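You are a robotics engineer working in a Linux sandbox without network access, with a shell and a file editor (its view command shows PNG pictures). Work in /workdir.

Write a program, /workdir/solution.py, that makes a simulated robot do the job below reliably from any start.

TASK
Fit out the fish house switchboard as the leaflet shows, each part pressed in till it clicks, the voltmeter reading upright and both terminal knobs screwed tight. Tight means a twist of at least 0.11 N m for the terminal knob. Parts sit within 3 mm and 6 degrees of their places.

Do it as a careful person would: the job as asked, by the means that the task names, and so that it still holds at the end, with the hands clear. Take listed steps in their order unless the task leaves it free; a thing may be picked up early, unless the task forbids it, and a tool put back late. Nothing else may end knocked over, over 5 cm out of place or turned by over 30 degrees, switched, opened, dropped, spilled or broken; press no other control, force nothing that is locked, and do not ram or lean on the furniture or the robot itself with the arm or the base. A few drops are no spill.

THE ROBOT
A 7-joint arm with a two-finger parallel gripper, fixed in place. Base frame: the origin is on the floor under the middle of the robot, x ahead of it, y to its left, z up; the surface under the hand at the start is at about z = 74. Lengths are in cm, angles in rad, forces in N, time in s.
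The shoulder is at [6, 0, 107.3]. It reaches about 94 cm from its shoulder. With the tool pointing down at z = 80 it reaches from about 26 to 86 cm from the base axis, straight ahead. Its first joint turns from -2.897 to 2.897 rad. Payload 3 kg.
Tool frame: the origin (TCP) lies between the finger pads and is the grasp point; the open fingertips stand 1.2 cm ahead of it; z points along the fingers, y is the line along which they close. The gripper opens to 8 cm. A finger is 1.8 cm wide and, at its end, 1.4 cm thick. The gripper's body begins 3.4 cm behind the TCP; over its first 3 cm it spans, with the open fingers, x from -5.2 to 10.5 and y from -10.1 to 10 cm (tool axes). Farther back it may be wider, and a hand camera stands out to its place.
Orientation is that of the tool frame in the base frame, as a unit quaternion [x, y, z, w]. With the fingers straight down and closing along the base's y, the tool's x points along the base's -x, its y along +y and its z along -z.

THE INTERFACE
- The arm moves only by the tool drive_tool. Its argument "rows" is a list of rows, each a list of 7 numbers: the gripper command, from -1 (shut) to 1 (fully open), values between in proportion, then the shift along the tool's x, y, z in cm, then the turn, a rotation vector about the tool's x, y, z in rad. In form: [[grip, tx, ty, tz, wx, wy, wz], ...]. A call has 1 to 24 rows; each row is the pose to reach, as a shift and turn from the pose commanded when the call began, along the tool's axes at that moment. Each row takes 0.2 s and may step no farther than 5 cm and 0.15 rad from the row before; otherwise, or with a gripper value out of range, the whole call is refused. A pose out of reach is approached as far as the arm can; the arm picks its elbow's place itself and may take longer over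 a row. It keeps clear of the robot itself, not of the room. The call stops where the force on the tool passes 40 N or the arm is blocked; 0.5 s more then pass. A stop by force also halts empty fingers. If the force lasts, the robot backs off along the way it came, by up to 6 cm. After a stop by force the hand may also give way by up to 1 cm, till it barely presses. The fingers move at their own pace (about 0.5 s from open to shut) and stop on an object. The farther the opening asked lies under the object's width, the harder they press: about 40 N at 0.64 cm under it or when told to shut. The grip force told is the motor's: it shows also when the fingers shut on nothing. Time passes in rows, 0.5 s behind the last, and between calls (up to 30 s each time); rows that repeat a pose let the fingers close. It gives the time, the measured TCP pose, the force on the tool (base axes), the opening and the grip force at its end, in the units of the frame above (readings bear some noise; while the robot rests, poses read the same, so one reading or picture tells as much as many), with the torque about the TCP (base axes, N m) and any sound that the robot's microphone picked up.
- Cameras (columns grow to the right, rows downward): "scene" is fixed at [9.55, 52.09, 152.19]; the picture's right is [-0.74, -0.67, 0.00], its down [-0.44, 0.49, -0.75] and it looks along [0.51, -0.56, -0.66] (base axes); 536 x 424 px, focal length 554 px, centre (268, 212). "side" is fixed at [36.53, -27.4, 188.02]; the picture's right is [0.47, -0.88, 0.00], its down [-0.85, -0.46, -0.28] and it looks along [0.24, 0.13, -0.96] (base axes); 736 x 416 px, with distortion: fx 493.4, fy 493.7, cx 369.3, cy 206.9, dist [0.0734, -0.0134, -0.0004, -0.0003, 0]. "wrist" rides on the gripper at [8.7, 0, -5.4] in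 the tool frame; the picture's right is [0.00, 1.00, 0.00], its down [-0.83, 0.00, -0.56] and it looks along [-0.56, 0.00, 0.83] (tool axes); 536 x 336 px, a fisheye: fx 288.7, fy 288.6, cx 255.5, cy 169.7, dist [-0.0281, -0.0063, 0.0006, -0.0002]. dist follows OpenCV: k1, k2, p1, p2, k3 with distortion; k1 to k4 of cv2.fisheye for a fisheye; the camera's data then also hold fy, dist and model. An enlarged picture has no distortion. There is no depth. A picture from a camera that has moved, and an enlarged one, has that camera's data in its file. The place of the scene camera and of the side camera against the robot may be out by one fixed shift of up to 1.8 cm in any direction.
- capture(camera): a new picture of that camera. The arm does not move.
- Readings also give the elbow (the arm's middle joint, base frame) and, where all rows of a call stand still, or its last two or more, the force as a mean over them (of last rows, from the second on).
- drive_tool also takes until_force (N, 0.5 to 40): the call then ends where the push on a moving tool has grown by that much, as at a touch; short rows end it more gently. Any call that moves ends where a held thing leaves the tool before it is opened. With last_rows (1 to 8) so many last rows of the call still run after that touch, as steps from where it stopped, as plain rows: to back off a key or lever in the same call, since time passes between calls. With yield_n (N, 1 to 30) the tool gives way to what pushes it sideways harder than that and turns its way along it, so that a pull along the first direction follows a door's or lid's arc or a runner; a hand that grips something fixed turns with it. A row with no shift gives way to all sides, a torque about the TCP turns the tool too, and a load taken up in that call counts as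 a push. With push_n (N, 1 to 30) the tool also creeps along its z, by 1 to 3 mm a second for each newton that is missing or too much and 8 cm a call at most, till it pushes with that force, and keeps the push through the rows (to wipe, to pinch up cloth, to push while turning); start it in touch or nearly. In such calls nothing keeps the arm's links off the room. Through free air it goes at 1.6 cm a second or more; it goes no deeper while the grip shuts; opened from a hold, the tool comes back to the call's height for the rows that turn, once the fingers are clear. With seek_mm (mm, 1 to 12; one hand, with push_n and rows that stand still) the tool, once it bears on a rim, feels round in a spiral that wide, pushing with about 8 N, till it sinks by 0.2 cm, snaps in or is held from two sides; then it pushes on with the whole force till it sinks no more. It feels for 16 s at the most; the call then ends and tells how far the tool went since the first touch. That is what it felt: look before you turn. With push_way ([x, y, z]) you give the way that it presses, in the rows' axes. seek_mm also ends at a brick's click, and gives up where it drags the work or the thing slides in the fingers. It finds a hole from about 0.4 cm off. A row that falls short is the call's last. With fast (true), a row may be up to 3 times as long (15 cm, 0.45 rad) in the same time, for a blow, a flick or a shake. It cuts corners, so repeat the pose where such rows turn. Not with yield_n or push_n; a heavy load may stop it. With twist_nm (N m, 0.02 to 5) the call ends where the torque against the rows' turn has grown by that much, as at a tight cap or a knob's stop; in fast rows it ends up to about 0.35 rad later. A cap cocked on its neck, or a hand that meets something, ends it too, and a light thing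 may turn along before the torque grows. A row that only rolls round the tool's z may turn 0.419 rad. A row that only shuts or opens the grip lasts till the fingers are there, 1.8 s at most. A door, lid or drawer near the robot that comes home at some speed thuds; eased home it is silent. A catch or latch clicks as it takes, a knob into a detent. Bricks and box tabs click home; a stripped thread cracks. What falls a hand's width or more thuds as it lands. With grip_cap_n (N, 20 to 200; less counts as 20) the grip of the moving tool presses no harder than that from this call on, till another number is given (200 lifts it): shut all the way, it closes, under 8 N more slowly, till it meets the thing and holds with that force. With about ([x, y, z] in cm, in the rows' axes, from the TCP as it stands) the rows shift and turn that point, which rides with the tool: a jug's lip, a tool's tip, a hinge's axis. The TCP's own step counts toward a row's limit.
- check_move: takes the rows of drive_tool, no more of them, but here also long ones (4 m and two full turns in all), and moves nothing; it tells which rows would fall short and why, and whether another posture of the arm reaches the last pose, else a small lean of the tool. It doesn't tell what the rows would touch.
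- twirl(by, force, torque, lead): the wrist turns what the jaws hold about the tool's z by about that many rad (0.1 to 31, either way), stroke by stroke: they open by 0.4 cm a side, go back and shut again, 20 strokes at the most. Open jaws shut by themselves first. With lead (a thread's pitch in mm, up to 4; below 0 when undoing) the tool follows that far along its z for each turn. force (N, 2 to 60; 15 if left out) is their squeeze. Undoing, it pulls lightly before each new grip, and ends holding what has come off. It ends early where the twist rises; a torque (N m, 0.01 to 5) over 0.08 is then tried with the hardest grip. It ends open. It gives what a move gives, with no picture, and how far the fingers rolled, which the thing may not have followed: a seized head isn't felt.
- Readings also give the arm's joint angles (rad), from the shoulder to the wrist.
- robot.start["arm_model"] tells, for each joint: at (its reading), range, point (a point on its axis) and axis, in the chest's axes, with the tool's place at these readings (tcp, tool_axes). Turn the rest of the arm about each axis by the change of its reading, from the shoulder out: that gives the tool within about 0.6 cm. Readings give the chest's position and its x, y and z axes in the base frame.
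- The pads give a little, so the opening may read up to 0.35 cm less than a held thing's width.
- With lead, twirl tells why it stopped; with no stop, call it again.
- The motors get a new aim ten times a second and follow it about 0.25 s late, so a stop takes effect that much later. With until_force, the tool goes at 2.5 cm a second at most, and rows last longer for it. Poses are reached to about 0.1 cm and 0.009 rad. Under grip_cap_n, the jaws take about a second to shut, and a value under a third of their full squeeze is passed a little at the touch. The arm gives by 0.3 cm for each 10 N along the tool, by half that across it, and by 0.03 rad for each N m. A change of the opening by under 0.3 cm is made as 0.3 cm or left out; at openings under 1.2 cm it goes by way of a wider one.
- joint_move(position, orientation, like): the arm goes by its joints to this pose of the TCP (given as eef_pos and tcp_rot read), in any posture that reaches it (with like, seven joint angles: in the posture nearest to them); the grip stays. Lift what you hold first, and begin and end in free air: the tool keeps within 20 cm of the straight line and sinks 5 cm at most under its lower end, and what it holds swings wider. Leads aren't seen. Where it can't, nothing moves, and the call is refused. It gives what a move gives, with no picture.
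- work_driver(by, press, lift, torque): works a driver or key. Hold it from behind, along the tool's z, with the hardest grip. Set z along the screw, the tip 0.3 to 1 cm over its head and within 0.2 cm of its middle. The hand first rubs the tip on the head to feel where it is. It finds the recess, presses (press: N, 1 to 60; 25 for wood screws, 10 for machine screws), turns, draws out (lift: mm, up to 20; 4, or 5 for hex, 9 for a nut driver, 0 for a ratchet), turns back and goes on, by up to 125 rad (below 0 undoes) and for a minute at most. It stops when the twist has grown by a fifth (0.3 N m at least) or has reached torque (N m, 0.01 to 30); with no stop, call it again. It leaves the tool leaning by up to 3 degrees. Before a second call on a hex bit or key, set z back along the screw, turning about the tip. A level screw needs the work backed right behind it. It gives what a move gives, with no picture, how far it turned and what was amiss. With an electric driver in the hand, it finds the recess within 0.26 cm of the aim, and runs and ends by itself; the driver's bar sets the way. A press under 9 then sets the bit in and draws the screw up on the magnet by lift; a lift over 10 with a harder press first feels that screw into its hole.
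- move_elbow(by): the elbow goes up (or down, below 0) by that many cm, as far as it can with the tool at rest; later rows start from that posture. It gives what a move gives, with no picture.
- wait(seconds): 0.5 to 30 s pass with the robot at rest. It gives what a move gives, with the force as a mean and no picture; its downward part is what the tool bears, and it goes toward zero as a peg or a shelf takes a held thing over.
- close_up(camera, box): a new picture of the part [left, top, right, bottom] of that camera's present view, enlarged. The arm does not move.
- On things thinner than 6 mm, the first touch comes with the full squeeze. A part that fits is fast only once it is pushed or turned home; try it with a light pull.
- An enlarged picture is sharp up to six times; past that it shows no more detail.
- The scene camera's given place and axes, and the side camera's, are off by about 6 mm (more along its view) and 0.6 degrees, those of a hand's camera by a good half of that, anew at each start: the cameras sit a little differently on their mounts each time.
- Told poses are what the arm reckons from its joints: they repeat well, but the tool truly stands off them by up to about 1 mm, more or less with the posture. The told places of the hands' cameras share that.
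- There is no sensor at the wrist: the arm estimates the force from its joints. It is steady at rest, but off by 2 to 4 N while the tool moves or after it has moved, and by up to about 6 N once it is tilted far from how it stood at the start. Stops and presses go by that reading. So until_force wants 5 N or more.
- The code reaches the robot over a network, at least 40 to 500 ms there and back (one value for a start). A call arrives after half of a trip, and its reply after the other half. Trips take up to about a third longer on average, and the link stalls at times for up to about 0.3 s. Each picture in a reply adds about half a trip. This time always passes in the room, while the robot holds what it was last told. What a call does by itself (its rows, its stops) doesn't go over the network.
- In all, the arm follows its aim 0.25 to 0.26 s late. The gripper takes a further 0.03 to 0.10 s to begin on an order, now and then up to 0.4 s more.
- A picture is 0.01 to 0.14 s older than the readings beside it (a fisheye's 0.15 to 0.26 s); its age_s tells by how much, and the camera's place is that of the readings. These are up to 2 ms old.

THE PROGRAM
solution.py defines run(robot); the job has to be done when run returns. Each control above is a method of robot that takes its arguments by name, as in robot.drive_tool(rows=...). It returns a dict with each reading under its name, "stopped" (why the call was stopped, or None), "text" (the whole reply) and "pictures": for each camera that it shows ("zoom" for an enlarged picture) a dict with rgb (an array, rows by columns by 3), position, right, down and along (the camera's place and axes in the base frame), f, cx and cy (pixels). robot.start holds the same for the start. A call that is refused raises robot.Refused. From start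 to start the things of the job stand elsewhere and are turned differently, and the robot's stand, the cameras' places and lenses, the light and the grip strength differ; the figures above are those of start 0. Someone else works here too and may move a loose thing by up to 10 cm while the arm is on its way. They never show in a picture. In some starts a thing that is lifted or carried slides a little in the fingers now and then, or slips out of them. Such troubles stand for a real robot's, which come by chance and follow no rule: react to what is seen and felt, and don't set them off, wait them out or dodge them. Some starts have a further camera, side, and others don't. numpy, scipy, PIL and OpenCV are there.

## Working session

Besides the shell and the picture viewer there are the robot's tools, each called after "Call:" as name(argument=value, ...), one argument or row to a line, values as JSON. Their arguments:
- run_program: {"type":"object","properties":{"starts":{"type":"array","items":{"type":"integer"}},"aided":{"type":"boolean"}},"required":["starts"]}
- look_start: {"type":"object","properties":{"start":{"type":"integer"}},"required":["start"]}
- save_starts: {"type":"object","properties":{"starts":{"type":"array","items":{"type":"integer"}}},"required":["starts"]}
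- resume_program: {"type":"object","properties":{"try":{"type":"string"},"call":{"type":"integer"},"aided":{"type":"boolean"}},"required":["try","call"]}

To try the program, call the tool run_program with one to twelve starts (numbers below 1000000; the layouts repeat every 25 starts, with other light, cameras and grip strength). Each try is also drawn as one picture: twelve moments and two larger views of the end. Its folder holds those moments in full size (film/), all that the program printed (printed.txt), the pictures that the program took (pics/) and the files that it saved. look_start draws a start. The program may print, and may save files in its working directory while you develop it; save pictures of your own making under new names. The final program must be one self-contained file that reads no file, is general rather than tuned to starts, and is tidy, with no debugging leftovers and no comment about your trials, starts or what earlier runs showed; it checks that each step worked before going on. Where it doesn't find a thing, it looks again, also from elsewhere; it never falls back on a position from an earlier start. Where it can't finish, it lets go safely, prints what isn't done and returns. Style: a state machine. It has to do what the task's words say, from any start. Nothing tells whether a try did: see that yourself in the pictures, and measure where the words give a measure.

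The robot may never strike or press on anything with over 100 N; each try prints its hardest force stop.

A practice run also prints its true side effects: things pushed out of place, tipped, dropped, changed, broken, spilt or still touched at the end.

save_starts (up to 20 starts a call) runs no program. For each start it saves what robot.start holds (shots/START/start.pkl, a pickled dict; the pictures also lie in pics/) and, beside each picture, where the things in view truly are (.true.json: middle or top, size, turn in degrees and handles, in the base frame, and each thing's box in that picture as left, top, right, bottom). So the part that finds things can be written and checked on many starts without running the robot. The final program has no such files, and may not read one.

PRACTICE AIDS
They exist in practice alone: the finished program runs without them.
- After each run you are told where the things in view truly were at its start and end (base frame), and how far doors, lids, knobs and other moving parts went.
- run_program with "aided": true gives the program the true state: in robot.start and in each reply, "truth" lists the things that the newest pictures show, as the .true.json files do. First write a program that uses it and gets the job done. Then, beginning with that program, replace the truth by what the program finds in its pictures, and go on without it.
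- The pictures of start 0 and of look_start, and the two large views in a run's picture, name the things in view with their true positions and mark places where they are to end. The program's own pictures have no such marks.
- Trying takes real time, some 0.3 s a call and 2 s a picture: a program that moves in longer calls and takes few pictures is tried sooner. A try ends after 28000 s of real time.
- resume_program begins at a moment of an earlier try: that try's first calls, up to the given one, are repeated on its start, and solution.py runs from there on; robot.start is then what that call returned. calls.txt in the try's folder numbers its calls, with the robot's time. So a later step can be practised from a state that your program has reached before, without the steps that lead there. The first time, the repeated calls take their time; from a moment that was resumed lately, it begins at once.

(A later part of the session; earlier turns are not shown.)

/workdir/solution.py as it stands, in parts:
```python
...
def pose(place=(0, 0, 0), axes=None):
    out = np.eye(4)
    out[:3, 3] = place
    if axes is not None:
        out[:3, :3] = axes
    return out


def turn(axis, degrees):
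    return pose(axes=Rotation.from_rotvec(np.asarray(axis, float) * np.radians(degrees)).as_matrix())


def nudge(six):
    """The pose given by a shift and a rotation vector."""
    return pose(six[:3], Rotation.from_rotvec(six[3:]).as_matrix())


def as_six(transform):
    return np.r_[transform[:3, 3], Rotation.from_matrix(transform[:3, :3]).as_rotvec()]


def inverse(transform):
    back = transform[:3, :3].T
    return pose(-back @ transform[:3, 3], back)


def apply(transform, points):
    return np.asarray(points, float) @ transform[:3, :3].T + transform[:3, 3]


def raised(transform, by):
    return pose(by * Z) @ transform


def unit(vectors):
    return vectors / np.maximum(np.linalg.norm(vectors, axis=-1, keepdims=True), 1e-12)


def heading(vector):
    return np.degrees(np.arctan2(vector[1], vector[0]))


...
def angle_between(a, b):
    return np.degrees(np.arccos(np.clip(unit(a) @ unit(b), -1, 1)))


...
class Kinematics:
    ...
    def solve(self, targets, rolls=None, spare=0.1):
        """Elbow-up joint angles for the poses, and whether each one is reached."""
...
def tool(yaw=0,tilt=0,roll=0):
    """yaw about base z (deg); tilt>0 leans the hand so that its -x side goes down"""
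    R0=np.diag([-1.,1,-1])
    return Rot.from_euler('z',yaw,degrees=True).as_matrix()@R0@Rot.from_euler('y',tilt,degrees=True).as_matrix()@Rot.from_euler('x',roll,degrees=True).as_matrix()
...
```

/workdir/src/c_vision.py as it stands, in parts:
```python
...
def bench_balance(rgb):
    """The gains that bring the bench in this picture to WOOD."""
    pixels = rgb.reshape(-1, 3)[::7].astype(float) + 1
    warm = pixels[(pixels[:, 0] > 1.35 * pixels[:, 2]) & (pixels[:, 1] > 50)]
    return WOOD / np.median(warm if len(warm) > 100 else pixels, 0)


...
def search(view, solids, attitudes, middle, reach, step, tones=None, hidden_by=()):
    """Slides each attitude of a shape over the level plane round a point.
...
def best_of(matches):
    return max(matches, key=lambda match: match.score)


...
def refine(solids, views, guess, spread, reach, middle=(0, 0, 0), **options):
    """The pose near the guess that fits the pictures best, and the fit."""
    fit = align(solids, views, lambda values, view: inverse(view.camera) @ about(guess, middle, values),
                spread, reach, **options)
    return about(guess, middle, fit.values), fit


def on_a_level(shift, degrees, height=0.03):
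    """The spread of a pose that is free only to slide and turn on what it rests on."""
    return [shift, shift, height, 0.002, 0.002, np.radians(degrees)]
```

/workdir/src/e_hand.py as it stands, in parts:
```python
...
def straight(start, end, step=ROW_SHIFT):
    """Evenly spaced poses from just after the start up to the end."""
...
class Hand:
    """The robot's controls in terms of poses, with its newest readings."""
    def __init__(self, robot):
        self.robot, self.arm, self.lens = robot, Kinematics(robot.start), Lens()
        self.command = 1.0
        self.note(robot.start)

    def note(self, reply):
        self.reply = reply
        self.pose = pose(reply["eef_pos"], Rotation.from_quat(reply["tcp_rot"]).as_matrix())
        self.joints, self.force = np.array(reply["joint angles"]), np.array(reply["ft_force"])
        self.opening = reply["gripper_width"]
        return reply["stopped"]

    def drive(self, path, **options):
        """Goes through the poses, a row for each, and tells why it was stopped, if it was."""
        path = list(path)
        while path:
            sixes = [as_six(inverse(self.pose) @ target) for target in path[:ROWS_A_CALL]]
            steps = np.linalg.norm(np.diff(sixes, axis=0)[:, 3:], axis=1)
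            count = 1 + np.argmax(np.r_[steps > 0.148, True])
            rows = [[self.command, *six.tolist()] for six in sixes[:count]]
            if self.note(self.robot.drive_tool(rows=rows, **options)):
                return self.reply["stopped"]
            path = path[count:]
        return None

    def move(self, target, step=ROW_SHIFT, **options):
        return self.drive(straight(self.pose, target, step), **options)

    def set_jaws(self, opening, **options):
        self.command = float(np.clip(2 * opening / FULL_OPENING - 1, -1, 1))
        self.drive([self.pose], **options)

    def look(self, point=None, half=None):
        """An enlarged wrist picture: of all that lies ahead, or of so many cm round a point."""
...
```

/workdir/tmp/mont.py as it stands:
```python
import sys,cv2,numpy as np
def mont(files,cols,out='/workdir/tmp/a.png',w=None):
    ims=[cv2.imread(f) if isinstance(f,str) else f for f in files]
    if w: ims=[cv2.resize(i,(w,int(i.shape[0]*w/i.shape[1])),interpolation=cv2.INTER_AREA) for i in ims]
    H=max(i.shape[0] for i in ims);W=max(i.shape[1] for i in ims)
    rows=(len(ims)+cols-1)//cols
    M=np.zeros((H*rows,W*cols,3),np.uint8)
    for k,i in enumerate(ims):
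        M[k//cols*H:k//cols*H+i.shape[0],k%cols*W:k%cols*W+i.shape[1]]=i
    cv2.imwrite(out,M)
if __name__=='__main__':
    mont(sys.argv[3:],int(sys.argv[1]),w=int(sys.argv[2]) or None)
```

```bash
cd /workdir; cat > exp/base2.py <<'EOF'
import pickle
np.set_printoptions(precision=2,suppress=True,linewidth=200)
B0=pose((63.959,-11.956,78.196))@turn(Z,np.degrees(-1.570))
def setup(robot):
    h=Hand(robot); h.lens.seating=nudge(np.array([.424,.016,-.164,-.001,-.001,.001])); return h
def gp(point,x0,tilt=0):
    x0=unit(np.array([x0[0],x0[1],0.])); return pose(point,np.c_[x0,np.cross(-Z,x0),-Z])@turn(Y,tilt)
def travel(h,T,zs=92):
    if h.pose[2,3]<zs: h.move(raised(h.pose,zs-h.pose[2,3]))
    A=raised(T,max(0,zs-T[2,3])); q,ok=h.arm.solve(A)
    if not ok[0]: print('unreach',A[:3,3])
    if abs(q[0,6]-h.joints[6])<2: h.move(A)
    else: h.note(h.robot.joint_move(position=A[:3,3].tolist(),orientation=Rotation.from_matrix(A[:3,:3]).as_quat().tolist(),like=q[0].tolist()))
    r=h.move(T)
    if r: print('travel stop',r)
def exact(h,T,n=3):
    for i in range(n):
        e=as_six(inverse(h.pose)@T); print('   err',(e[:3]*10).round(2),np.degrees(e[3:]).round(2))
        if np.abs(e[:3]).max()<0.02 and np.abs(e[3:]).max()<0.003: break
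        h.drive([T,T])
def say(h,tag,full=False):
    r=h.reply; print(tag,'t',r['time_s'],r['eef_pos'],'F',r['ft_force'],'M',r['ft_torque'],'w',r['gripper_width'],r['finger_force'],'|',r['stopped'],{k:v for k,v in r.items() if k not in('stopped','text','time_s','eef_pos','tcp_rot','ft_force','ft_torque','gripper_width','finger_force','joint angles','elbow','chest position','chest axes','pictures','truth')})
    if full: print(r['text'])
SAVE=[]
def snap(h,name,point=None,half=None):
    v=h.look(point,half); SAVE.append((name,v.raw,v.f,v.centre,v.told,v.opening,h.pose.copy())); return v
def scene(h,point,half=10,cam='scene'):
    p=h.robot.start['pictures'][cam] if cam in h.robot.start['pictures'] else h.robot.capture(camera=cam)['pictures'][cam]
    d=np.array(point)-p['position']; z=d@p['along']; u=p['cx']+p['f']*(d@p['right'])/z; v=p['cy']+p['f']*(d@p['down'])/z; s=p['f']*half/z
    H,W=p['rgb'].shape[:2]; u=np.clip(u,s,W-s); v=np.clip(v,s,H-s)
    h.robot.close_up(camera=cam,box=[int(u-s),int(v-s),int(u+s),int(v+s)])
def dump(): pickle.dump(SAVE,open('pics.pkl','wb'))
EOF
cat > exp/e6.py <<'EOF'
def run(robot):
    h=setup(robot); h.lens.gains=np.ones(3)
    for kind,p,seat in ((OUTLET,(59.8,5.4),STEPS[11][1]),(CHARGER,(59.8,25.5),STEPS[10][1])):
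        G=gp((*p,74+2.6+0.45+0.5),-X)
        h.set_jaws(5.5); travel(h,raised(G,6))
        v=snap(h,'pre',(*p,76),4); h.lens.gains=bench_balance(v.raw)
        m=best_of(search(v,kind.solids,[pose((0,0,74))@turn(Z,a)@kind.rests[0] for a in range(0,180,10)],np.array([*p,77.]),1,0.05))
        P,f=refine(kind.solids,[v],m.pose,on_a_level(.3,10),.2); print(kind.name,P[:3,3],heading(P[:3,0]),m.share,f.support,f.doubt)
        G=gp(apply(P,(0,0,0.95)),-X); h.move(G); exact(h,G); say(h,'at')
        h.set_jaws(0); say(h,'shut',True)
        inh=inverse(h.pose)@P
        h.move(raised(h.pose,8)); say(h,'up')
        v=snap(h,'held',apply(h.pose@inh,kind.middle),3)
        P2,f=refine(kind.solids,[v],v.tool@inh,[.2,.2,.2,.05,.05,.1],.2); print('inhand',as_six(inverse(v.tool@inh)@P2),f.support,f.doubt)
        S=B0@seat
        opts=[S@turn(Z,a)@inverse(inh) for a in ((0,180) if kind.repeat else range(0,360,10))]
        T=min(opts,key=lambda t:angle_between(t[:3,0],-X))
        travel(h,raised(T,3.1)); exact(h,raised(T,3.1)); snap(h,'over',S[:3,3],4); say(h,'over')
        h.move(raised(T,0.8),step=0.3,until_force=8); say(h,'in'); print(h.pose[2,3]-T[2,3])
        for i in range(22):
            h.drive([raised(pose(h.pose[:3,3]*[1,1,1],h.pose[:3,:3]),-0.1)]); say(h,'%.2f'%(h.pose[2,3]-T[2,3]))
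            if h.reply['stopped'] or 'click' in h.reply['text'] : print(h.reply['text'])
            if h.reply['stopped'] or h.force[2]>30: break
        snap(h,'pressed',S[:3,3],4)
        h.move(raised(h.pose,0.3));say(h,'pull');h.move(raised(h.pose,0.3));say(h,'pull');h.move(raised(h.pose,0.3));say(h,'pull')
        h.set_jaws(5); h.move(raised(h.pose,6)); snap(h,'after',S[:3,3],4)
    dump()
EOF
mk(){ cat src/*.py exp/base2.py exp/$1.py > solution.py; }; mk e6; echo 'cat src/*.py exp/base2.py exp/$1.py > solution.py' > tmp/mk.sh
```

```text
(no output)
```

Call:
run_program(
  starts=[0],
)

```text
start 0: the program ran to its end; ended at 96 s after 94 calls; force stops 4, the hardest at 53 N; side effects: none; picture: runs/010_start0/film.png
truly, at the start (base frame, cm): flat fuse middle [78.1, -4.2, 74.2], turned -166.0 degrees; flat fuse middle [48.3, -33.3, 74.2], turned 114.0 degrees; flat fuse middle [45.8, -25.9, 74.2], turned 135.0 degrees; flat fuse middle [60.9, -29.1, 74.2], turned -113.0 degrees; flat fuse middle [36.9, -34.1, 74.2], turned 130.0 degrees; flat fuse middle [43.3, -31.7, 74.2], turned 55.0 degrees; fuse cover middle [75.9, -32.7, 75.2], turned -67.0 degrees; cube relay middle [46.9, 8.7, 75.4], turned -149.0 degrees; cube relay middle [78.0, 18.3, 75.4], turned 0.0 degrees; rocker switch middle [46.2, -0.1, 75.2], turned -107.0 degrees; rocker switch middle [68.6, 14.0, 75.2], turned 137.0 degrees; rocker switch middle [51.8, -26.7, 75.2], turned 37.0 degrees; voltmeter middle [79.3, 3.4, 75.8], turned 41.0 degrees; usb charger middle [59.8, 25.5, 75.8], turned -153.0 degrees; power outlet middle [59.8, 5.4, 75.8], turned -8.0 degrees; dome lamp middle [87.9, 25.1, 75.7], turned -157.0 degrees
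truly, at the end (base frame, cm): flat fuse middle [78.1, -4.2, 74.2], turned -166.0 degrees; flat fuse middle [48.3, -33.3, 74.2], turned 114.0 degrees; flat fuse middle [45.8, -25.9, 74.2], turned 135.0 degrees; flat fuse middle [60.9, -29.1, 74.2], turned -113.0 degrees; flat fuse middle [36.9, -34.1, 74.2], turned 130.0 degrees; flat fuse middle [43.3, -31.7, 74.2], turned 55.0 degrees; fuse cover middle [75.9, -32.7, 75.2], turned -67.0 degrees; cube relay middle [46.9, 8.7, 75.4], turned -149.0 degrees; cube relay middle [78.0, 18.3, 75.4], turned 0.0 degrees; rocker switch middle [46.2, -0.1, 75.2], turned -107.0 degrees; rocker switch middle [68.6, 14.0, 75.2], turned 137.0 degrees; rocker switch middle [51.8, -26.7, 75.2], turned 37.0 degrees; voltmeter middle [79.3, 3.4, 75.8], turned 41.0 degrees; usb charger middle [69.8, -6.1, 77.8], turned -90.0 degrees; power outlet middle [59.8, 5.4, 75.8], turned -8.0 degrees; dome lamp middle [87.9, 25.1, 75.7], turned -157.0 degrees
 w 3.43 40.0 | None {"joints allow a turn about the tool's z of": [3.84, -2.967], 'stops so far': '4, the hardest at 53 N'}
0.37 t 83.3 [69.78, -6.21, 79.69] F [-4.6, -0.1, 13.9] M [0.17, 0.14, 0.15] w 3.43 39.6 | None {"joints allow a turn about the tool's z of": [3.84, -3.142], 'stops so far': '4, the hardest at 53 N'}
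0.37 t 84.2 [69.78, -6.21, 79.69] F [-5.4, 0.0, 16.0] M [0.18, 0.16, 0.12] w 3.43 39.8 | None {"joints allow a turn about the tool's z of": [3.84, -3.142], 'stops so far': '4, the hardest at 53 N'}
0.37 t 85.1 [69.78, -6.21, 79.69] F [-6.4, 0.1, 18.1] M [0.18, 0.17, 0.13] w 3.43 39.8 | None {"joints allow a turn about the tool's z of": [3.84, -3.142], 'stops so far': '4, the hardest at 53 N'}
0.37 t 86.0 [69.78, -6.21, 79.69] F [-7.3, 0.0, 20.2] M [0.2, 0.2, 0.14] w 3.43 40.2 | None {"joints allow a turn about the tool's z of": [3.84, -3.142], 'stops so far': '4, the hardest at 53 N'}
0.37 t 86.9 [69.78, -6.21, 79.69] F [-8.2, 0.1, 22.5] M [0.21, 0.22, 0.13] w 3.43 39.9 | None {"joints allow a turn about the tool's z of": [3.84, -3.142], 'stops so far': '4, the hardest at 53 N'}
0.37 t 87.8 [69.78, -6.21, 79.69] F [-9.1, 0.1, 24.5] M [0.21, 0.24, 0.14] w 3.43 39.3 | None {"joints allow a turn about the tool's z of": [3.84, -3.142], 'stops so far': '4, the hardest at 53 N'}
0.37 t 88.7 [69.78, -6.21, 79.69] F [-10.0, 0.2, 26.6] M [0.22, 0.26, 0.13] w 3.43 39.6 | None {"joints allow a turn about the tool's z of": [3.84, -3.142], 'stops so far': '4, the hardest at 53 N'}
0.37 t 89.5 [69.78, -6.21, 79.69] F [-11.0, 0.2, 28.6] M [0.23, 0.27, 0.13] w 3.43 39.6 | None {"joints allow a turn about the tool's z of": [3.84, -3.142], 'stops so far': '4, the hardest at 53 N'}
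0.37 t 90.4 [69.78, -6.21, 79.69] F [-11.8, 0.3, 30.8] M [0.23, 0.29, 0.13] w 3.43 39.9 | None {"joints allow a turn about the tool's z of": [3.84, -3.142], 'stops so far': '4, the hardest at 53 N'}
pull t 91.6 [69.78, -6.21, 79.69] F [-10.0, 0.3, 26.5] M [0.2, 0.24, 0.11] w 3.43 40.2 | None {"joints allow a turn about the tool's z of": [3.84, -3.142], 'stops so far': '4, the hardest at 53 N'}
pull t 92.5 [69.78, -6.21, 79.69] F [-7.3, 0.1, 20.4] M [0.2, 0.2, 0.13] w 3.43 40.0 | None {"joints allow a turn about the tool's z of": [3.84, -3.142], 'stops so far': '4, the hardest at 53 N'}
pull t 93.3 [69.78, -6.21, 79.69] F [-4.5, 0.0, 14.0] M [0.17, 0.14, 0.12] w 3.43 39.7 | None {"joints allow a turn about the tool's z of": [3.84, -2.967], 'stops so far': '4, the hardest at 53 N'}
```

```bash
cd /workdir; cut -c1-330 runs/010_start0/printed.txt | sed -e 's/{"joints allow.*of": \[[^]]*\]//' | head -120
```

```text
power outlet [59.81  5.41 76.6 ] 49.37608055120737 0.5172108 0.96425825 [0.02 0.01 0.02 0.   0.   0.06]
   err [-0.96  0.15 20.49] [-0.46 -0.23  0.  ]
   err [-0.23 -1.78 18.13] [-1.03  0.23 -0.46]
   err [ 0.91 -1.06 18.12] [-1.15  0.   -0.46]
at t 10.4 [60.02, 5.51, 79.37] F [1.3, -1.0, -0.3] M [0.08, 0.21, -0.03] w 5.51 0.0 | stopped in row 2: the force on the tool passed its limit at 49 N (the readings are from after the stop); the commanded pose is now the measured one , 'stops so far': '4, the hardest a
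shut t 11.7 [59.94, 5.58, 79.28] F [1.5, -0.5, -1.2] M [0.22, 0.06, -0.18] w 0.0 30.7 | None {'mean force': [1.36, -1.96, 1.22], "joints allow a turn about the tool's z of": [2.618, -4.538], 'stops so far': '4, the hardest at 53 N'}
time_s: 11.7
eef_pos: [59.94, 5.58, 79.28]
tcp_rot: [-0.001, 1.0, -0.006, 0.001]
ft_force: [1.5, -0.5, -1.2]
mean force: [1.36, -1.96, 1.22]
ft_torque: [0.22, 0.06, -0.18]
gripper_width: 0.0
finger_force: 30.7
joint angles: [-0.333, 0.529, 0.398, 2.211, -0.468, 0.478, 0.435]
elbow: [28.31, -4.41, 130.72]
joints allow a turn about the tool's z of: [2.618, -4.538]
chest position: [0.0, 0.0, 107.29]
chest axes: [[1.0, 0.0, 0.0], [0.0, 1.0, 0.0], [0.0, 0.0, 1.0]]
stops so far: 4, the hardest at 53 N
up t 12.7 [59.97, 5.48, 87.29] F [2.2, 0.3, -0.8] M [0.11, 0.31, -0.09] w 0.0 30.3 | None , 'stops so far': '4, the hardest at 53 N'}
inhand [-0.    0.02 -0.02  0.   -0.   -0.  ] 0.11116036 [0.12 0.06 0.14 0.03 0.04 0.1 ]
   err [ 1.02  0.01 -0.56] [-0.13 -0.02 -0.21]
   err [-1.08  0.1   0.55] [-0.47  0.32  0.36]
   err [-0.08 -0.39 -0.26] [ 0.68 -0.01 -0.21]
over t 20.2 [69.97, -11.69, 84.17] F [0.4, 0.2, -1.3] M [0.13, 0.09, -0.05] w 0.0 30.7 | None , 'stops so far': '4, the hardest at 53 N'}
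in t 22.8 [69.82, -11.67, 81.86] F [0.6, 0.0, 0.5] M [-0.12, 0.04, 0.07] w 0.0 30.6 | None , 'stops so far': '4, the hardest at 53 N'}
0.7840568305401945
0.71 t 23.7 [69.83, -11.68, 81.79] F [0.6, 0.2, 0.7] M [0.13, -0.03, 0.11] w 0.0 30.9 | None , 'stops so far': '4, the hardest at 53 N'}
0.62 t 24.6 [69.84, -11.67, 81.7] F [0.8, -0.1, 0.5] M [0.0, 0.04, 0.09] w 0.0 31.0 | None , 'stops so far': '4, the hardest at 53 N'}
0.49 t 25.4 [69.83, -11.68, 81.57] F [1.0, 0.2, 0.8] M [0.0, 0.01, 0.08] w 0.0 31.4 | None , 'stops so far': '4, the hardest at 53 N'}
0.40 t 26.3 [69.82, -11.7, 81.48] F [0.9, 0.1, 0.9] M [0.01, 0.14, 0.2] w 0.0 30.5 | None , 'stops so far': '4, the hardest at 53 N'}
0.30 t 27.2 [69.83, -11.7, 81.38] F [0.5, 0.3, 1.1] M [-0.02, 0.05, 0.17] w 0.0 30.8 | None , 'stops so far': '4, the hardest at 53 N'}
0.22 t 28.1 [69.84, -11.67, 81.3] F [0.4, 0.6, 0.9] M [-0.05, 0.09, 0.12] w 0.0 31.0 | None , 'stops so far': '4, the hardest at 53 N'}
0.08 t 29.0 [69.85, -11.68, 81.16] F [0.8, 0.7, 0.9] M [-0.03, 0.17, 0.1] w 0.0 30.5 | None , 'stops so far': '4, the hardest at 53 N'}
0.00 t 29.9 [69.85, -11.68, 81.08] F [0.8, 0.7, 1.0] M [-0.02, 0.11, -0.07] w 0.0 30.0 | None , 'stops so far': '4, the hardest at 53 N'}
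-0.11 t 30.8 [69.83, -11.67, 80.97] F [0.8, 0.7, 1.2] M [-0.03, 0.16, -0.09] w 0.0 30.7 | None , 'stops so far': '4, the hardest at 53 N'}
-0.21 t 31.6 [69.84, -11.68, 80.87] F [0.8, 0.7, 1.2] M [0.03, 0.18, 0.08] w 0.0 30.6 | None , 'stops so far': '4, the hardest at 53 N'}
-0.29 t 32.5 [69.86, -11.68, 80.79] F [0.9, 0.6, 1.1] M [-0.09, 0.12, 0.05] w 0.0 30.2 | None , 'stops so far': '4, the hardest at 53 N'}
-0.40 t 33.4 [69.85, -11.64, 80.68] F [1.1, 0.4, 1.1] M [-0.07, 0.02, 0.04] w 0.0 30.8 | None , 'stops so far': '4, the hardest at 53 N'}
-0.52 t 34.3 [69.84, -11.68, 80.56] F [1.1, 0.4, 1.3] M [-0.02, 0.04, 0.08] w 0.0 31.0 | None , 'stops so far': '4, the hardest at 53 N'}
-0.60 t 35.2 [69.84, -11.64, 80.48] F [1.1, 0.4, 1.1] M [0.04, -0.03, 0.09] w 0.0 30.9 | None , 'stops so far': '4, the hardest at 53 N'}
-0.70 t 36.1 [69.77, -11.8, 80.38] F [1.0, 0.7, 0.1] M [-0.01, 0.06, -0.06] w 0.0 31.2 | None , 'stops so far': '4, the hardest at 53 N'}
-0.81 t 37.0 [69.85, -11.69, 80.27] F [0.5, -0.1, 0.0] M [0.0, -0.13, 0.03] w 0.0 30.3 | None , 'stops so far': '4, the hardest at 53 N'}
-0.89 t 37.8 [69.85, -11.67, 80.19] F [0.2, 0.3, 0.2] M [0.03, 0.0, -0.02] w 0.0 31.5 | None , 'stops so far': '4, the hardest at 53 N'}
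-1.01 t 38.7 [69.89, -11.67, 80.07] F [0.4, 0.7, 0.2] M [0.01, -0.08, 0.01] w 0.0 30.6 | None , 'stops so far': '4, the hardest at 53 N'}
-1.10 t 39.6 [69.84, -11.69, 79.98] F [0.6, 0.8, 0.5] M [-0.05, 0.08, -0.01] w 0.0 31.1 | None , 'stops so far': '4, the hardest at 53 N'}
-1.20 t 40.5 [69.84, -11.69, 79.88] F [0.7, 0.8, 0.3] M [-0.01, 0.08, -0.12] w 0.0 31.4 | None , 'stops so far': '4, the hardest at 53 N'}
-1.30 t 41.4 [69.86, -11.69, 79.78] F [0.8, 0.7, 0.2] M [-0.04, -0.02, -0.13] w 0.0 31.0 | None , 'stops so far': '4, the hardest at 53 N'}
-1.39 t 42.3 [69.78, -11.74, 79.69] F [0.8, 0.9, 0.2] M [0.01, -0.04, 0.04] w 0.0 30.9 | None , 'stops so far': '4, the hardest at 53 N'}
pull t 43.5 [69.79, -11.73, 80.03] F [1.1, 0.9, -0.6] M [-0.05, 0.03, -0.08] w 0.0 30.8 | None , 'stops so far': '4, the hardest at 53 N'}
pull t 44.4 [69.8, -11.73, 80.31] F [1.4, 0.9, -1.2] M [-0.07, 0.03, 0.11] w 0.0 30.9 | None , 'stops so far': '4, the hardest at 53 N'}
pull t 45.3 [69.77, -11.73, 80.58] F [1.0, 0.4, -1.3] M [0.02, 0.17, -0.09] w 0.0 30.5 | None , 'stops so far': '4, the hardest at 53 N'}
USB charger [59.66 25.54 76.6 ] 27.527569530218067 0.7128262 0.9610776 [0.02 0.01 0.02 0.   0.   0.02]
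   err [-0.17  0.05 -0.91] [-0.23  0.   -0.23]
   err [-0.37 -0.65  0.78] [ 0.11 -0.34  0.34]
   err [ 0.13  0.46 -0.01] [ 0.11  0.46 -0.23]
at t 58.2 [59.63, 25.56, 77.53] F [2.3, -0.3, -0.6] M [0.21, 0.37, 0.04] w 5.47 0.0 | None , 'stops so far': '4, the hardest at 53 N'}
shut t 60.0 [59.66, 25.53, 77.53] F [2.3, 0.0, -0.8] M [0.17, 0.34, -0.04] w 3.43 40.1 | None {'mean force': [2.24, -0.15, -0.66], "joints allow a turn about the tool's z of": [2.269, -4.712], 'stops so far': '4, the hardest at 53 N'}
time_s: 60.0
eef_pos: [59.66, 25.53, 77.53]
tcp_rot: [0.001, 1.0, 0.0, -0.002]
ft_force: [2.3, 0.0, -0.8]
mean force: [2.24, -0.15, -0.66]
ft_torque: [0.17, 0.34, -0.04]
gripper_width: 3.43
finger_force: 40.1
joint angles: [0.002, 0.688, 0.426, 1.998, -0.51, 0.564, 0.782]
elbow: [31.9, 3.48, 126.91]
joints allow a turn about the tool's z of: [2.269, -4.712]
chest position: [0.0, 0.0, 107.29]
chest axes: [[1.0, 0.0, 0.0], [0.0, 1.0, 0.0], [0.0, 0.0, 1.0]]
stops so far: 4, the hardest at 53 N
up t 61.1 [59.65, 25.55, 85.59] F [1.2, 0.2, -0.1] M [-0.11, 0.21, -0.12] w 3.54 39.5 | None , 'stops so far': '4, the hardest at 53 N'}
inhand [ 0.06 -0.05 -0.03 -0.   -0.01  0.01] 1.0 [0.03 0.01 0.02 0.01 0.01 0.03]
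   err [-1.81  1.04 -0.45] [-0.04  0.09  0.11]
   err [ 0.63 -0.12  0.16] [ 0.16 -0.46 -0.4 ]
   err [-0.18 -0.59  0.05] [-0.14  0.03  0.11]
over t 71.1 [69.82, -6.14, 82.42] F [0.8, -0.3, -0.2] M [0.14, 0.0, 0.05] w 3.43 39.6 | None , 'stops so far': '4, the hardest at 53 N'}
in t 73.6 [69.78, -6.18, 80.14] F [-0.1, 0.0, 0.3] M [-0.02, -0.01, 0.16] w 3.43 40.7 | None , 'stops so far': '4, the hardest at 53 N'}
0.8152710914365855
0.69 t 74.5 [69.77, -6.16, 80.01] F [0.1, 0.4, 0.1] M [-0.09, 0.07, 0.05] w 3.43 39.8 | None , 'stops so far': '4, the hardest at 53 N'}
0.58 t 75.4 [69.77, -6.19, 79.9] F [0.2, 0.2, 0.2] M [0.06, 0.05, 0.09] w 3.43 40.1 | None , 'stops so far': '4, the hardest at 53 N'}
0.49 t 76.3 [69.77, -6.19, 79.81] F [0.4, 0.3, 0.3] M [-0.02, -0.01, 0.24] w 3.43 39.6 | None , 'stops so far': '4, the hardest at 53 N'}
0.39 t 77.2 [69.77, -6.21, 79.71] F [0.1, 0.0, 0.2] M [0.03, 0.08, 0.09] w 3.43 39.6 | None , 'stops so far': '4, the hardest at 53 N'}
0.37 t 78.0 [69.78, -6.21, 79.69] F [-0.5, -0.1, 2.5] M [0.11, 0.07, 0.13] w 3.43 40.2 | None , 'stops so far': '4, the hardest at 53 N'}
0.37 t 78.9 [69.78, -6.21, 79.69] F [0.2, -0.3, 3.0] M [0.1, 0.05, 0.13] w 3.43 39.5 | None , 'stops so far': '4, the hardest at 53 N'}
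0.37 t 79.8 [69.78, -6.21, 79.69] F [-0.9, -0.1, 5.4] M [0.12, 0.06, 0.11] w 3.43 40.1 | None , 'stops so far': '4, the hardest at 53 N'}
0.37 t 80.7 [69.78, -6.21, 79.69] F [-1.8, -0.1, 7.6] M [0.13, 0.08, 0.13] w 3.43 39.6 | None , 'stops so far': '4, the hardest at 53 N'}
0.37 t 81.5 [69.78, -6.21, 79.69] F [-2.8, -0.2, 9.7] M [0.15, 0.1, 0.14] w 3.43 39.6 | None , 'stops so far': '4, the hardest at 53 N'}
0.37 t 82.4 [69.78, -6.21, 79.69] F [-3.7, 0.0, 11.8] M [0.15, 0.11, 0.14] w 3.43 40.0 | None , 'stops so far': '4, the hardest at 53 N'}
0.37 t 83.3 [69.78, -6.21, 79.69] F [-4.6, -0.1, 13.9] M [0.17, 0.14, 0.15] w 3.43 39.6 | None , 'stops so far': '4, the hardest at 53 N'}
0.37 t 84.2 [69.78, -6.21, 79.69] F [-5.4, 0.0, 16.0] M [0.18, 0.16, 0.12] w 3.43 39.8 | None , 'stops so far': '4, the hardest at 53 N'}
0.37 t 85.1 [69.78, -6.21, 79.69] F [-6.4, 0.1, 18.1] M [0.18, 0.17, 0.13] w 3.43 39.8 | None , 'stops so far': '4, the hardest at 53 N'}
0.37 t 86.0 [69.78, -6.21, 79.69] F [-7.3, 0.0, 20.2] M [0.2, 0.2, 0.14] w 3.43 40.2 | None , 'stops so far': '4, the hardest at 53 N'}
0.37 t 86.9 [69.78, -6.21, 79.69] F [-8.2, 0.1, 22.5] M [0.21, 0.22, 0.13] w 3.43 39.9 | None , 'stops so far': '4, the hardest at 53 N'}
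0.37 t 87.8 [69.78, -6.21, 79.69] F [-9.1, 0.1, 24.5] M [0.21, 0.24, 0.14] w 3.43 39.3 | None , 'stops so far': '4, the hardest at 53 N'}
0.37 t 88.7 [69.78, -6.21, 79.69] F [-10.0, 0.2, 26.6] M [0.22, 0.26, 0.13] w 3.43 39.6 | None , 'stops so far': '4, the hardest at 53 N'}
0.37 t 89.5 [69.78, -6.21, 79.69] F [-11.0, 0.2, 28.6] M [0.23, 0.27, 0.13] w 3.43 39.6 | None , 'stops so far': '4, the hardest at 53 N'}
0.37 t 90.4 [69.78, -6.21, 79.69] F [-11.8, 0.3, 30.8] M [0.23, 0.29, 0.13] w 3.43 39.9 | None , 'stops so far': '4, the hardest at 53 N'}
pull t 91.6 [69.78, -6.21, 79.69] F [-10.0, 0.3, 26.5] M [0.2, 0.24, 0.11] w 3.43 40.2 | None , 'stops so far': '4, the hardest at 53 N'}
pull t 92.5 [69.78, -6.21, 79.69] F [-7.3, 0.1, 20.4] M [0.2, 0.2, 0.13] w 3.43 40.0 | None , 'stops so far': '4, the hardest at 53 N'}
pull t 93.3 [69.78, -6.21, 79.69] F [-4.5, 0.0, 14.0] M [0.17, 0.14, 0.12] w 3.43 39.7 | None , 'stops so far': '4, the hardest at 53 N'}
```

```bash
cd /workdir; python3 tmp/mont.py 5 320 runs/010_start0/pics/*zoom*.png; ls runs/010_start0/pics | head -30
```

```text
000_scene.json
000_scene.png
000_side.json
000_side.png
000_wrist.json
000_wrist.png
005_zoom.json
005_zoom.png
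013_zoom.json
013_zoom.png
021_zoom.json
021_zoom.png
049_zoom.json
049_zoom.png
056_zoom.json
056_zoom.png
062_zoom.json
062_zoom.png
071_zoom.json
071_zoom.png
080_zoom.json
080_zoom.png
104_zoom.json
104_zoom.png
111_zoom.json
111_zoom.png
```

View /workdir/tmp/a.png

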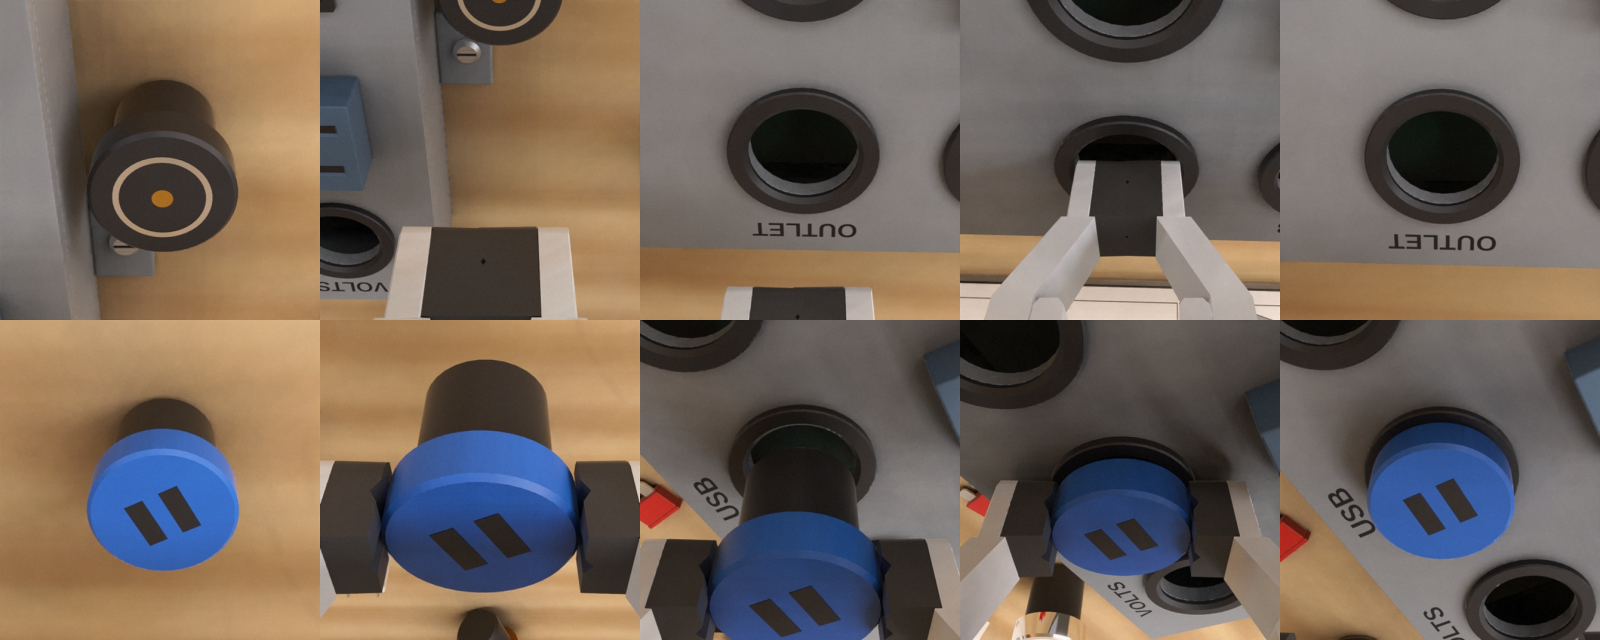

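```bash
cd /workdir; python3 - <<'EOF'
import re
s=open('src/e_hand.py').read()
s=s.replace('''        self.note(robot.start)

    def note(self, reply):''','''        self.note(robot.start)
        self.aim = self.pose

    def note(self, reply):''')
s=s.replace('''as_six(inverse(self.pose) @ target)''','''as_six(inverse(self.aim) @ target)''')
s=s.replace('''                return self.reply["stopped"]
            path = path[count:]''','''                self.aim = self.pose
                return self.reply["stopped"]
            self.aim, path = path[count - 1], path[count:]''')
s=s.replace("straight(self.pose, target, step)","straight(self.aim, target, step)").replace("self.drive([self.pose], **options)","self.drive([self.aim], **options)")
open('src/e_hand.py','w').write(s)
s=open('exp/base2.py').read()
s=s.replace("like=q[0].tolist()))","like=q[0].tolist())); h.aim=A")
s=s.replace("h.move(raised(h.pose,zs-h.pose[2,3]))","h.move(raised(h.aim,zs-h.pose[2,3]))")
s=s.replace("'pictures','truth')","'pictures','truth','stops so far',\"joints allow a turn about the tool's z of\")")
open('exp/base2.py','w').write(s)
EOF
cat > exp/e7.py <<'EOF'
def run(robot):
    h=setup(robot); rng=np.random.default_rng(0)
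    def rep(tag):
        e=lambda T:(lambda s:np.r_[s[:3]*10,np.degrees(s[3:])])(as_six(inverse(h.aim)@T))
        a=e(h.pose); h.note(robot.wait(seconds=0.5)); b=e(h.pose); v=h.look(apply(h.pose,Z),1); print(tag,a,b,e(v.tool))
    G=gp((60,-10,90),-X); travel(h,G); rep('start')
    for i in range(4):
        h.move(pose(rng.uniform(-6,6,3)*[1,1,.3])@G@turn(Z,rng.uniform(-40,40))); rep('big')
    for i in range(6):
        h.move(pose(rng.uniform(-.15,.15,3))@h.aim); rep('small')
    for i in range(4):
        h.move(raised(h.aim,-.5),step=.1); rep('down')
    G=gp((50,-30,90),Y,-35); travel(h,G); rep('tilt')
    for i in range(4):
        h.move(pose(rng.uniform(-.15,.15,3))@h.aim); rep('small')
    for i in range(3):
        h.move(raised(h.aim,-.5),step=.1); rep('down')
    for kind,p,seat in ((CHARGER,(59.8,25.5),STEPS[10][1]),):
        G=gp((*p,74+2.6+0.45+0.5),-X)
        h.set_jaws(5.5); travel(h,raised(G,6))
        v=snap(h,'pre',(*p,76),4); h.lens.gains=bench_balance(v.raw)
        m=best_of(search(v,kind.solids,[pose((0,0,74))@turn(Z,a)@kind.rests[0] for a in range(0,180,10)],np.array([*p,77.]),1,0.05))
        P,f=refine(kind.solids,[v],m.pose,on_a_level(.3,10),.2); print(kind.name,P[:3,3],heading(P[:3,0]),m.share,f.support,f.doubt)
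        G=gp(apply(P,(0,0,1.38)),-X); h.move(G); say(h,'at')
        h.set_jaws(0); say(h,'shut')
        inh=inverse(h.aim)@P
        h.move(raised(h.aim,8)); say(h,'up')
        S=B0@seat
        opts=[S@turn(Z,a)@inverse(inh) for a in ((0,180) if kind.repeat else range(0,360,10))]
        T=min(opts,key=lambda t:angle_between(t[:3,0],-X))
        travel(h,raised(T,3.1))
        h.move(raised(T,0.5),step=0.3,until_force=8); say(h,'in')
        for i in range(26):
            h.drive([raised(h.aim,-0.1)]); say(h,'%.2f'%(h.pose[2,3]-T[2,3]))
            if h.reply['stopped'] or 'click' in h.reply['text'] : print(h.reply['text'])
            if h.reply['stopped'] or h.force[2]>36: break
        snap(h,'pressed',S[:3,3],4)
        h.move(raised(T,0.0));say(h,'pull')
        for i in range(4): h.move(raised(h.aim,0.15));say(h,'pull')
        h.move(T);h.set_jaws(5); h.move(raised(h.aim,6)); snap(h,'after',S[:3,3],4)
    dump()
EOF
sh tmp/mk.sh e7
```

```text
(no output)
```

Call:
run_program(
  starts=[0],
)

```text
start 0: the program ran to its end; ended at 120 s after 116 calls; force stops 0; side effects: none; picture: runs/011_start0/film.png
truly, at the start (base frame, cm): flat fuse middle [78.1, -4.2, 74.2], turned -166.0 degrees; flat fuse middle [48.3, -33.3, 74.2], turned 114.0 degrees; flat fuse middle [45.8, -25.9, 74.2], turned 135.0 degrees; flat fuse middle [60.9, -29.1, 74.2], turned -113.0 degrees; flat fuse middle [36.9, -34.1, 74.2], turned 130.0 degrees; flat fuse middle [43.3, -31.7, 74.2], turned 55.0 degrees; fuse cover middle [75.9, -32.7, 75.2], turned -67.0 degrees; cube relay middle [46.9, 8.7, 75.4], turned -149.0 degrees; cube relay middle [78.0, 18.3, 75.4], turned 0.0 degrees; rocker switch middle [46.2, -0.1, 75.2], turned -107.0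 degrees; rocker switch middle [68.6, 14.0, 75.2], turned 137.0 degrees; rocker switch middle [51.8, -26.7, 75.2], turned 37.0 degrees; voltmeter middle [79.3, 3.4, 75.8], turned 41.0 degrees; usb charger middle [59.8, 25.5, 75.8], turned -153.0 degrees; power outlet middle [59.8, 5.4, 75.8], turned -8.0 degrees; dome lamp middle [87.9, 25.1, 75.7], turned -157.0 degrees
truly, at the end (base frame, cm): flat fuse middle [78.1, -4.2, 74.2], turned -166.0 degrees; flat fuse middle [48.3, -33.3, 74.2], turned 114.0 degrees; flat fuse middle [45.8, -25.9, 74.2], turned 135.0 degrees; flat fuse middle [60.9, -29.1, 74.2], turned -113.0 degrees; flat fuse middle [36.9, -34.1, 74.2], turned 130.0 degrees; flat fuse middle [43.3, -31.7, 74.2], turned 55.0 degrees; fuse cover middle [75.9, -32.7, 75.2], turned -67.0 degrees; cube relay middle [46.9, 8.7, 75.4], turned -149.0 degrees; cube relay middle [78.0, 18.3, 75.4], turned 0.0 degrees; rocker switch middle [46.2, -0.1, 75.2], turned -107.0 degrees; rocker switch middle [68.6, 14.0, 75.2], turned 137.0 degrees; rocker switch middle [51.8, -26.7, 75.2], turned 37.0 degrees; voltmeter middle [79.3, 3.4, 75.8], turned 41.0 degrees; usb charger middle [69.8, -6.2, 77.7], turned -90.0 degrees; power outlet middle [59.8, 5.4, 75.8], turned -8.0 degrees; dome lamp middle [87.9, 25.1, 75.7], turned -157.0 degrees
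2] M [0.06, 0.01, 0.09] w 3.43 40.3 | None {}
0.17 t 94.8 [69.78, -6.15, 79.95] F [0.7, 1.1, 1.5] M [-0.13, 0.04, 0.13] w 3.43 40.1 | None {}
0.15 t 95.7 [69.79, -6.16, 79.93] F [0.5, 1.0, 3.5] M [-0.1, 0.06, 0.13] w 3.43 39.9 | None {}
0.14 t 96.6 [69.79, -6.16, 79.92] F [0.7, 1.1, 4.1] M [-0.1, 0.04, 0.12] w 3.43 40.2 | None {}
0.14 t 97.5 [69.8, -6.16, 79.92] F [0.0, 1.1, 6.1] M [-0.1, 0.05, 0.13] w 3.43 39.9 | None {}
0.14 t 98.4 [69.82, -6.17, 79.92] F [-1.0, 1.0, 8.3] M [-0.08, 0.09, 0.13] w 3.43 40.3 | None {}
0.14 t 99.2 [69.81, -6.17, 79.92] F [-0.3, 0.1, 9.8] M [-0.11, 0.08, 0.13] w 3.43 39.7 | None {}
0.14 t 100.1 [69.81, -6.17, 79.92] F [-1.2, 0.1, 11.8] M [-0.11, 0.1, 0.13] w 3.43 39.7 | None {}
0.13 t 101.0 [69.81, -6.17, 79.91] F [-2.1, 0.1, 13.8] M [-0.11, 0.12, 0.13] w 3.43 40.1 | None {}
0.13 t 101.9 [69.82, -6.17, 79.91] F [-3.1, 0.2, 15.9] M [-0.11, 0.13, 0.13] w 3.43 39.7 | None {}
0.13 t 102.8 [69.82, -6.17, 79.91] F [-4.0, 0.2, 18.0] M [-0.11, 0.16, 0.15] w 3.43 39.8 | None {}
0.13 t 103.7 [69.82, -6.18, 79.91] F [-4.9, 0.3, 20.0] M [-0.11, 0.18, 0.15] w 3.43 39.8 | None {}
0.12 t 104.6 [69.82, -6.18, 79.9] F [-5.9, 0.3, 22.1] M [-0.1, 0.2, 0.14] w 3.43 40.2 | None {}
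0.12 t 105.5 [69.82, -6.19, 79.9] F [-6.9, 0.5, 24.2] M [-0.1, 0.21, 0.14] w 3.43 39.9 | None {}
0.12 t 106.3 [69.83, -6.19, 79.9] F [-7.8, 0.6, 26.3] M [-0.11, 0.23, 0.13] w 3.43 39.6 | None {}
0.12 t 107.2 [69.84, -6.19, 79.9] F [-8.8, 0.7, 28.3] M [-0.11, 0.24, 0.13] w 3.43 40.2 | None {}
0.12 t 108.1 [69.84, -6.19, 79.9] F [-9.9, 0.8, 30.3] M [-0.11, 0.24, 0.13] w 3.43 39.6 | None {}
0.03 t 109.0 [69.79, -6.19, 79.81] F [-10.8, 0.8, 30.8] M [0.0, 0.29, 0.07] w 3.43 39.7 | None {'heard': 'snap'}
0.03 t 109.9 [69.79, -6.19, 79.81] F [-11.3, 0.9, 33.2] M [-0.02, 0.31, 0.08] w 3.43 39.9 | None {}
0.03 t 110.8 [69.79, -6.19, 79.81] F [-11.4, 1.0, 34.5] M [0.01, 0.33, 0.07] w 3.43 40.1 | None {}
0.02 t 111.7 [69.79, -6.19, 79.8] F [-11.8, 0.9, 36.6] M [0.05, 0.45, 0.06] w 3.43 39.9 | None {}
pull t 112.8 [69.78, -6.19, 79.8] F [4.1, -0.2, 1.8] M [-0.04, 0.09, 0.06] w 3.43 40.1 | None {}
pull t 113.7 [69.78, -6.19, 79.8] F [4.9, -0.2, -0.4] M [-0.07, 0.06, 0.07] w 3.43 39.7 | None {}
pull t 114.6 [69.78, -6.19, 79.8] F [6.8, -0.3, -4.5] M [-0.08, 0.01, 0.07] w 3.43 40.4 | None {}
pull t 115.5 [69.78, -6.19, 79.8] F [7.7, -0.4, -6.5] M [-0.09, 0.0, 0.08] w 3.43 40.3 | None {}
pull t 116.4 [69.78, -6.19, 79.8] F [9.7, -0.5, -10.6] M [-0.1, -0.03, 0.07] w 3.43 39.8 | None {}
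```

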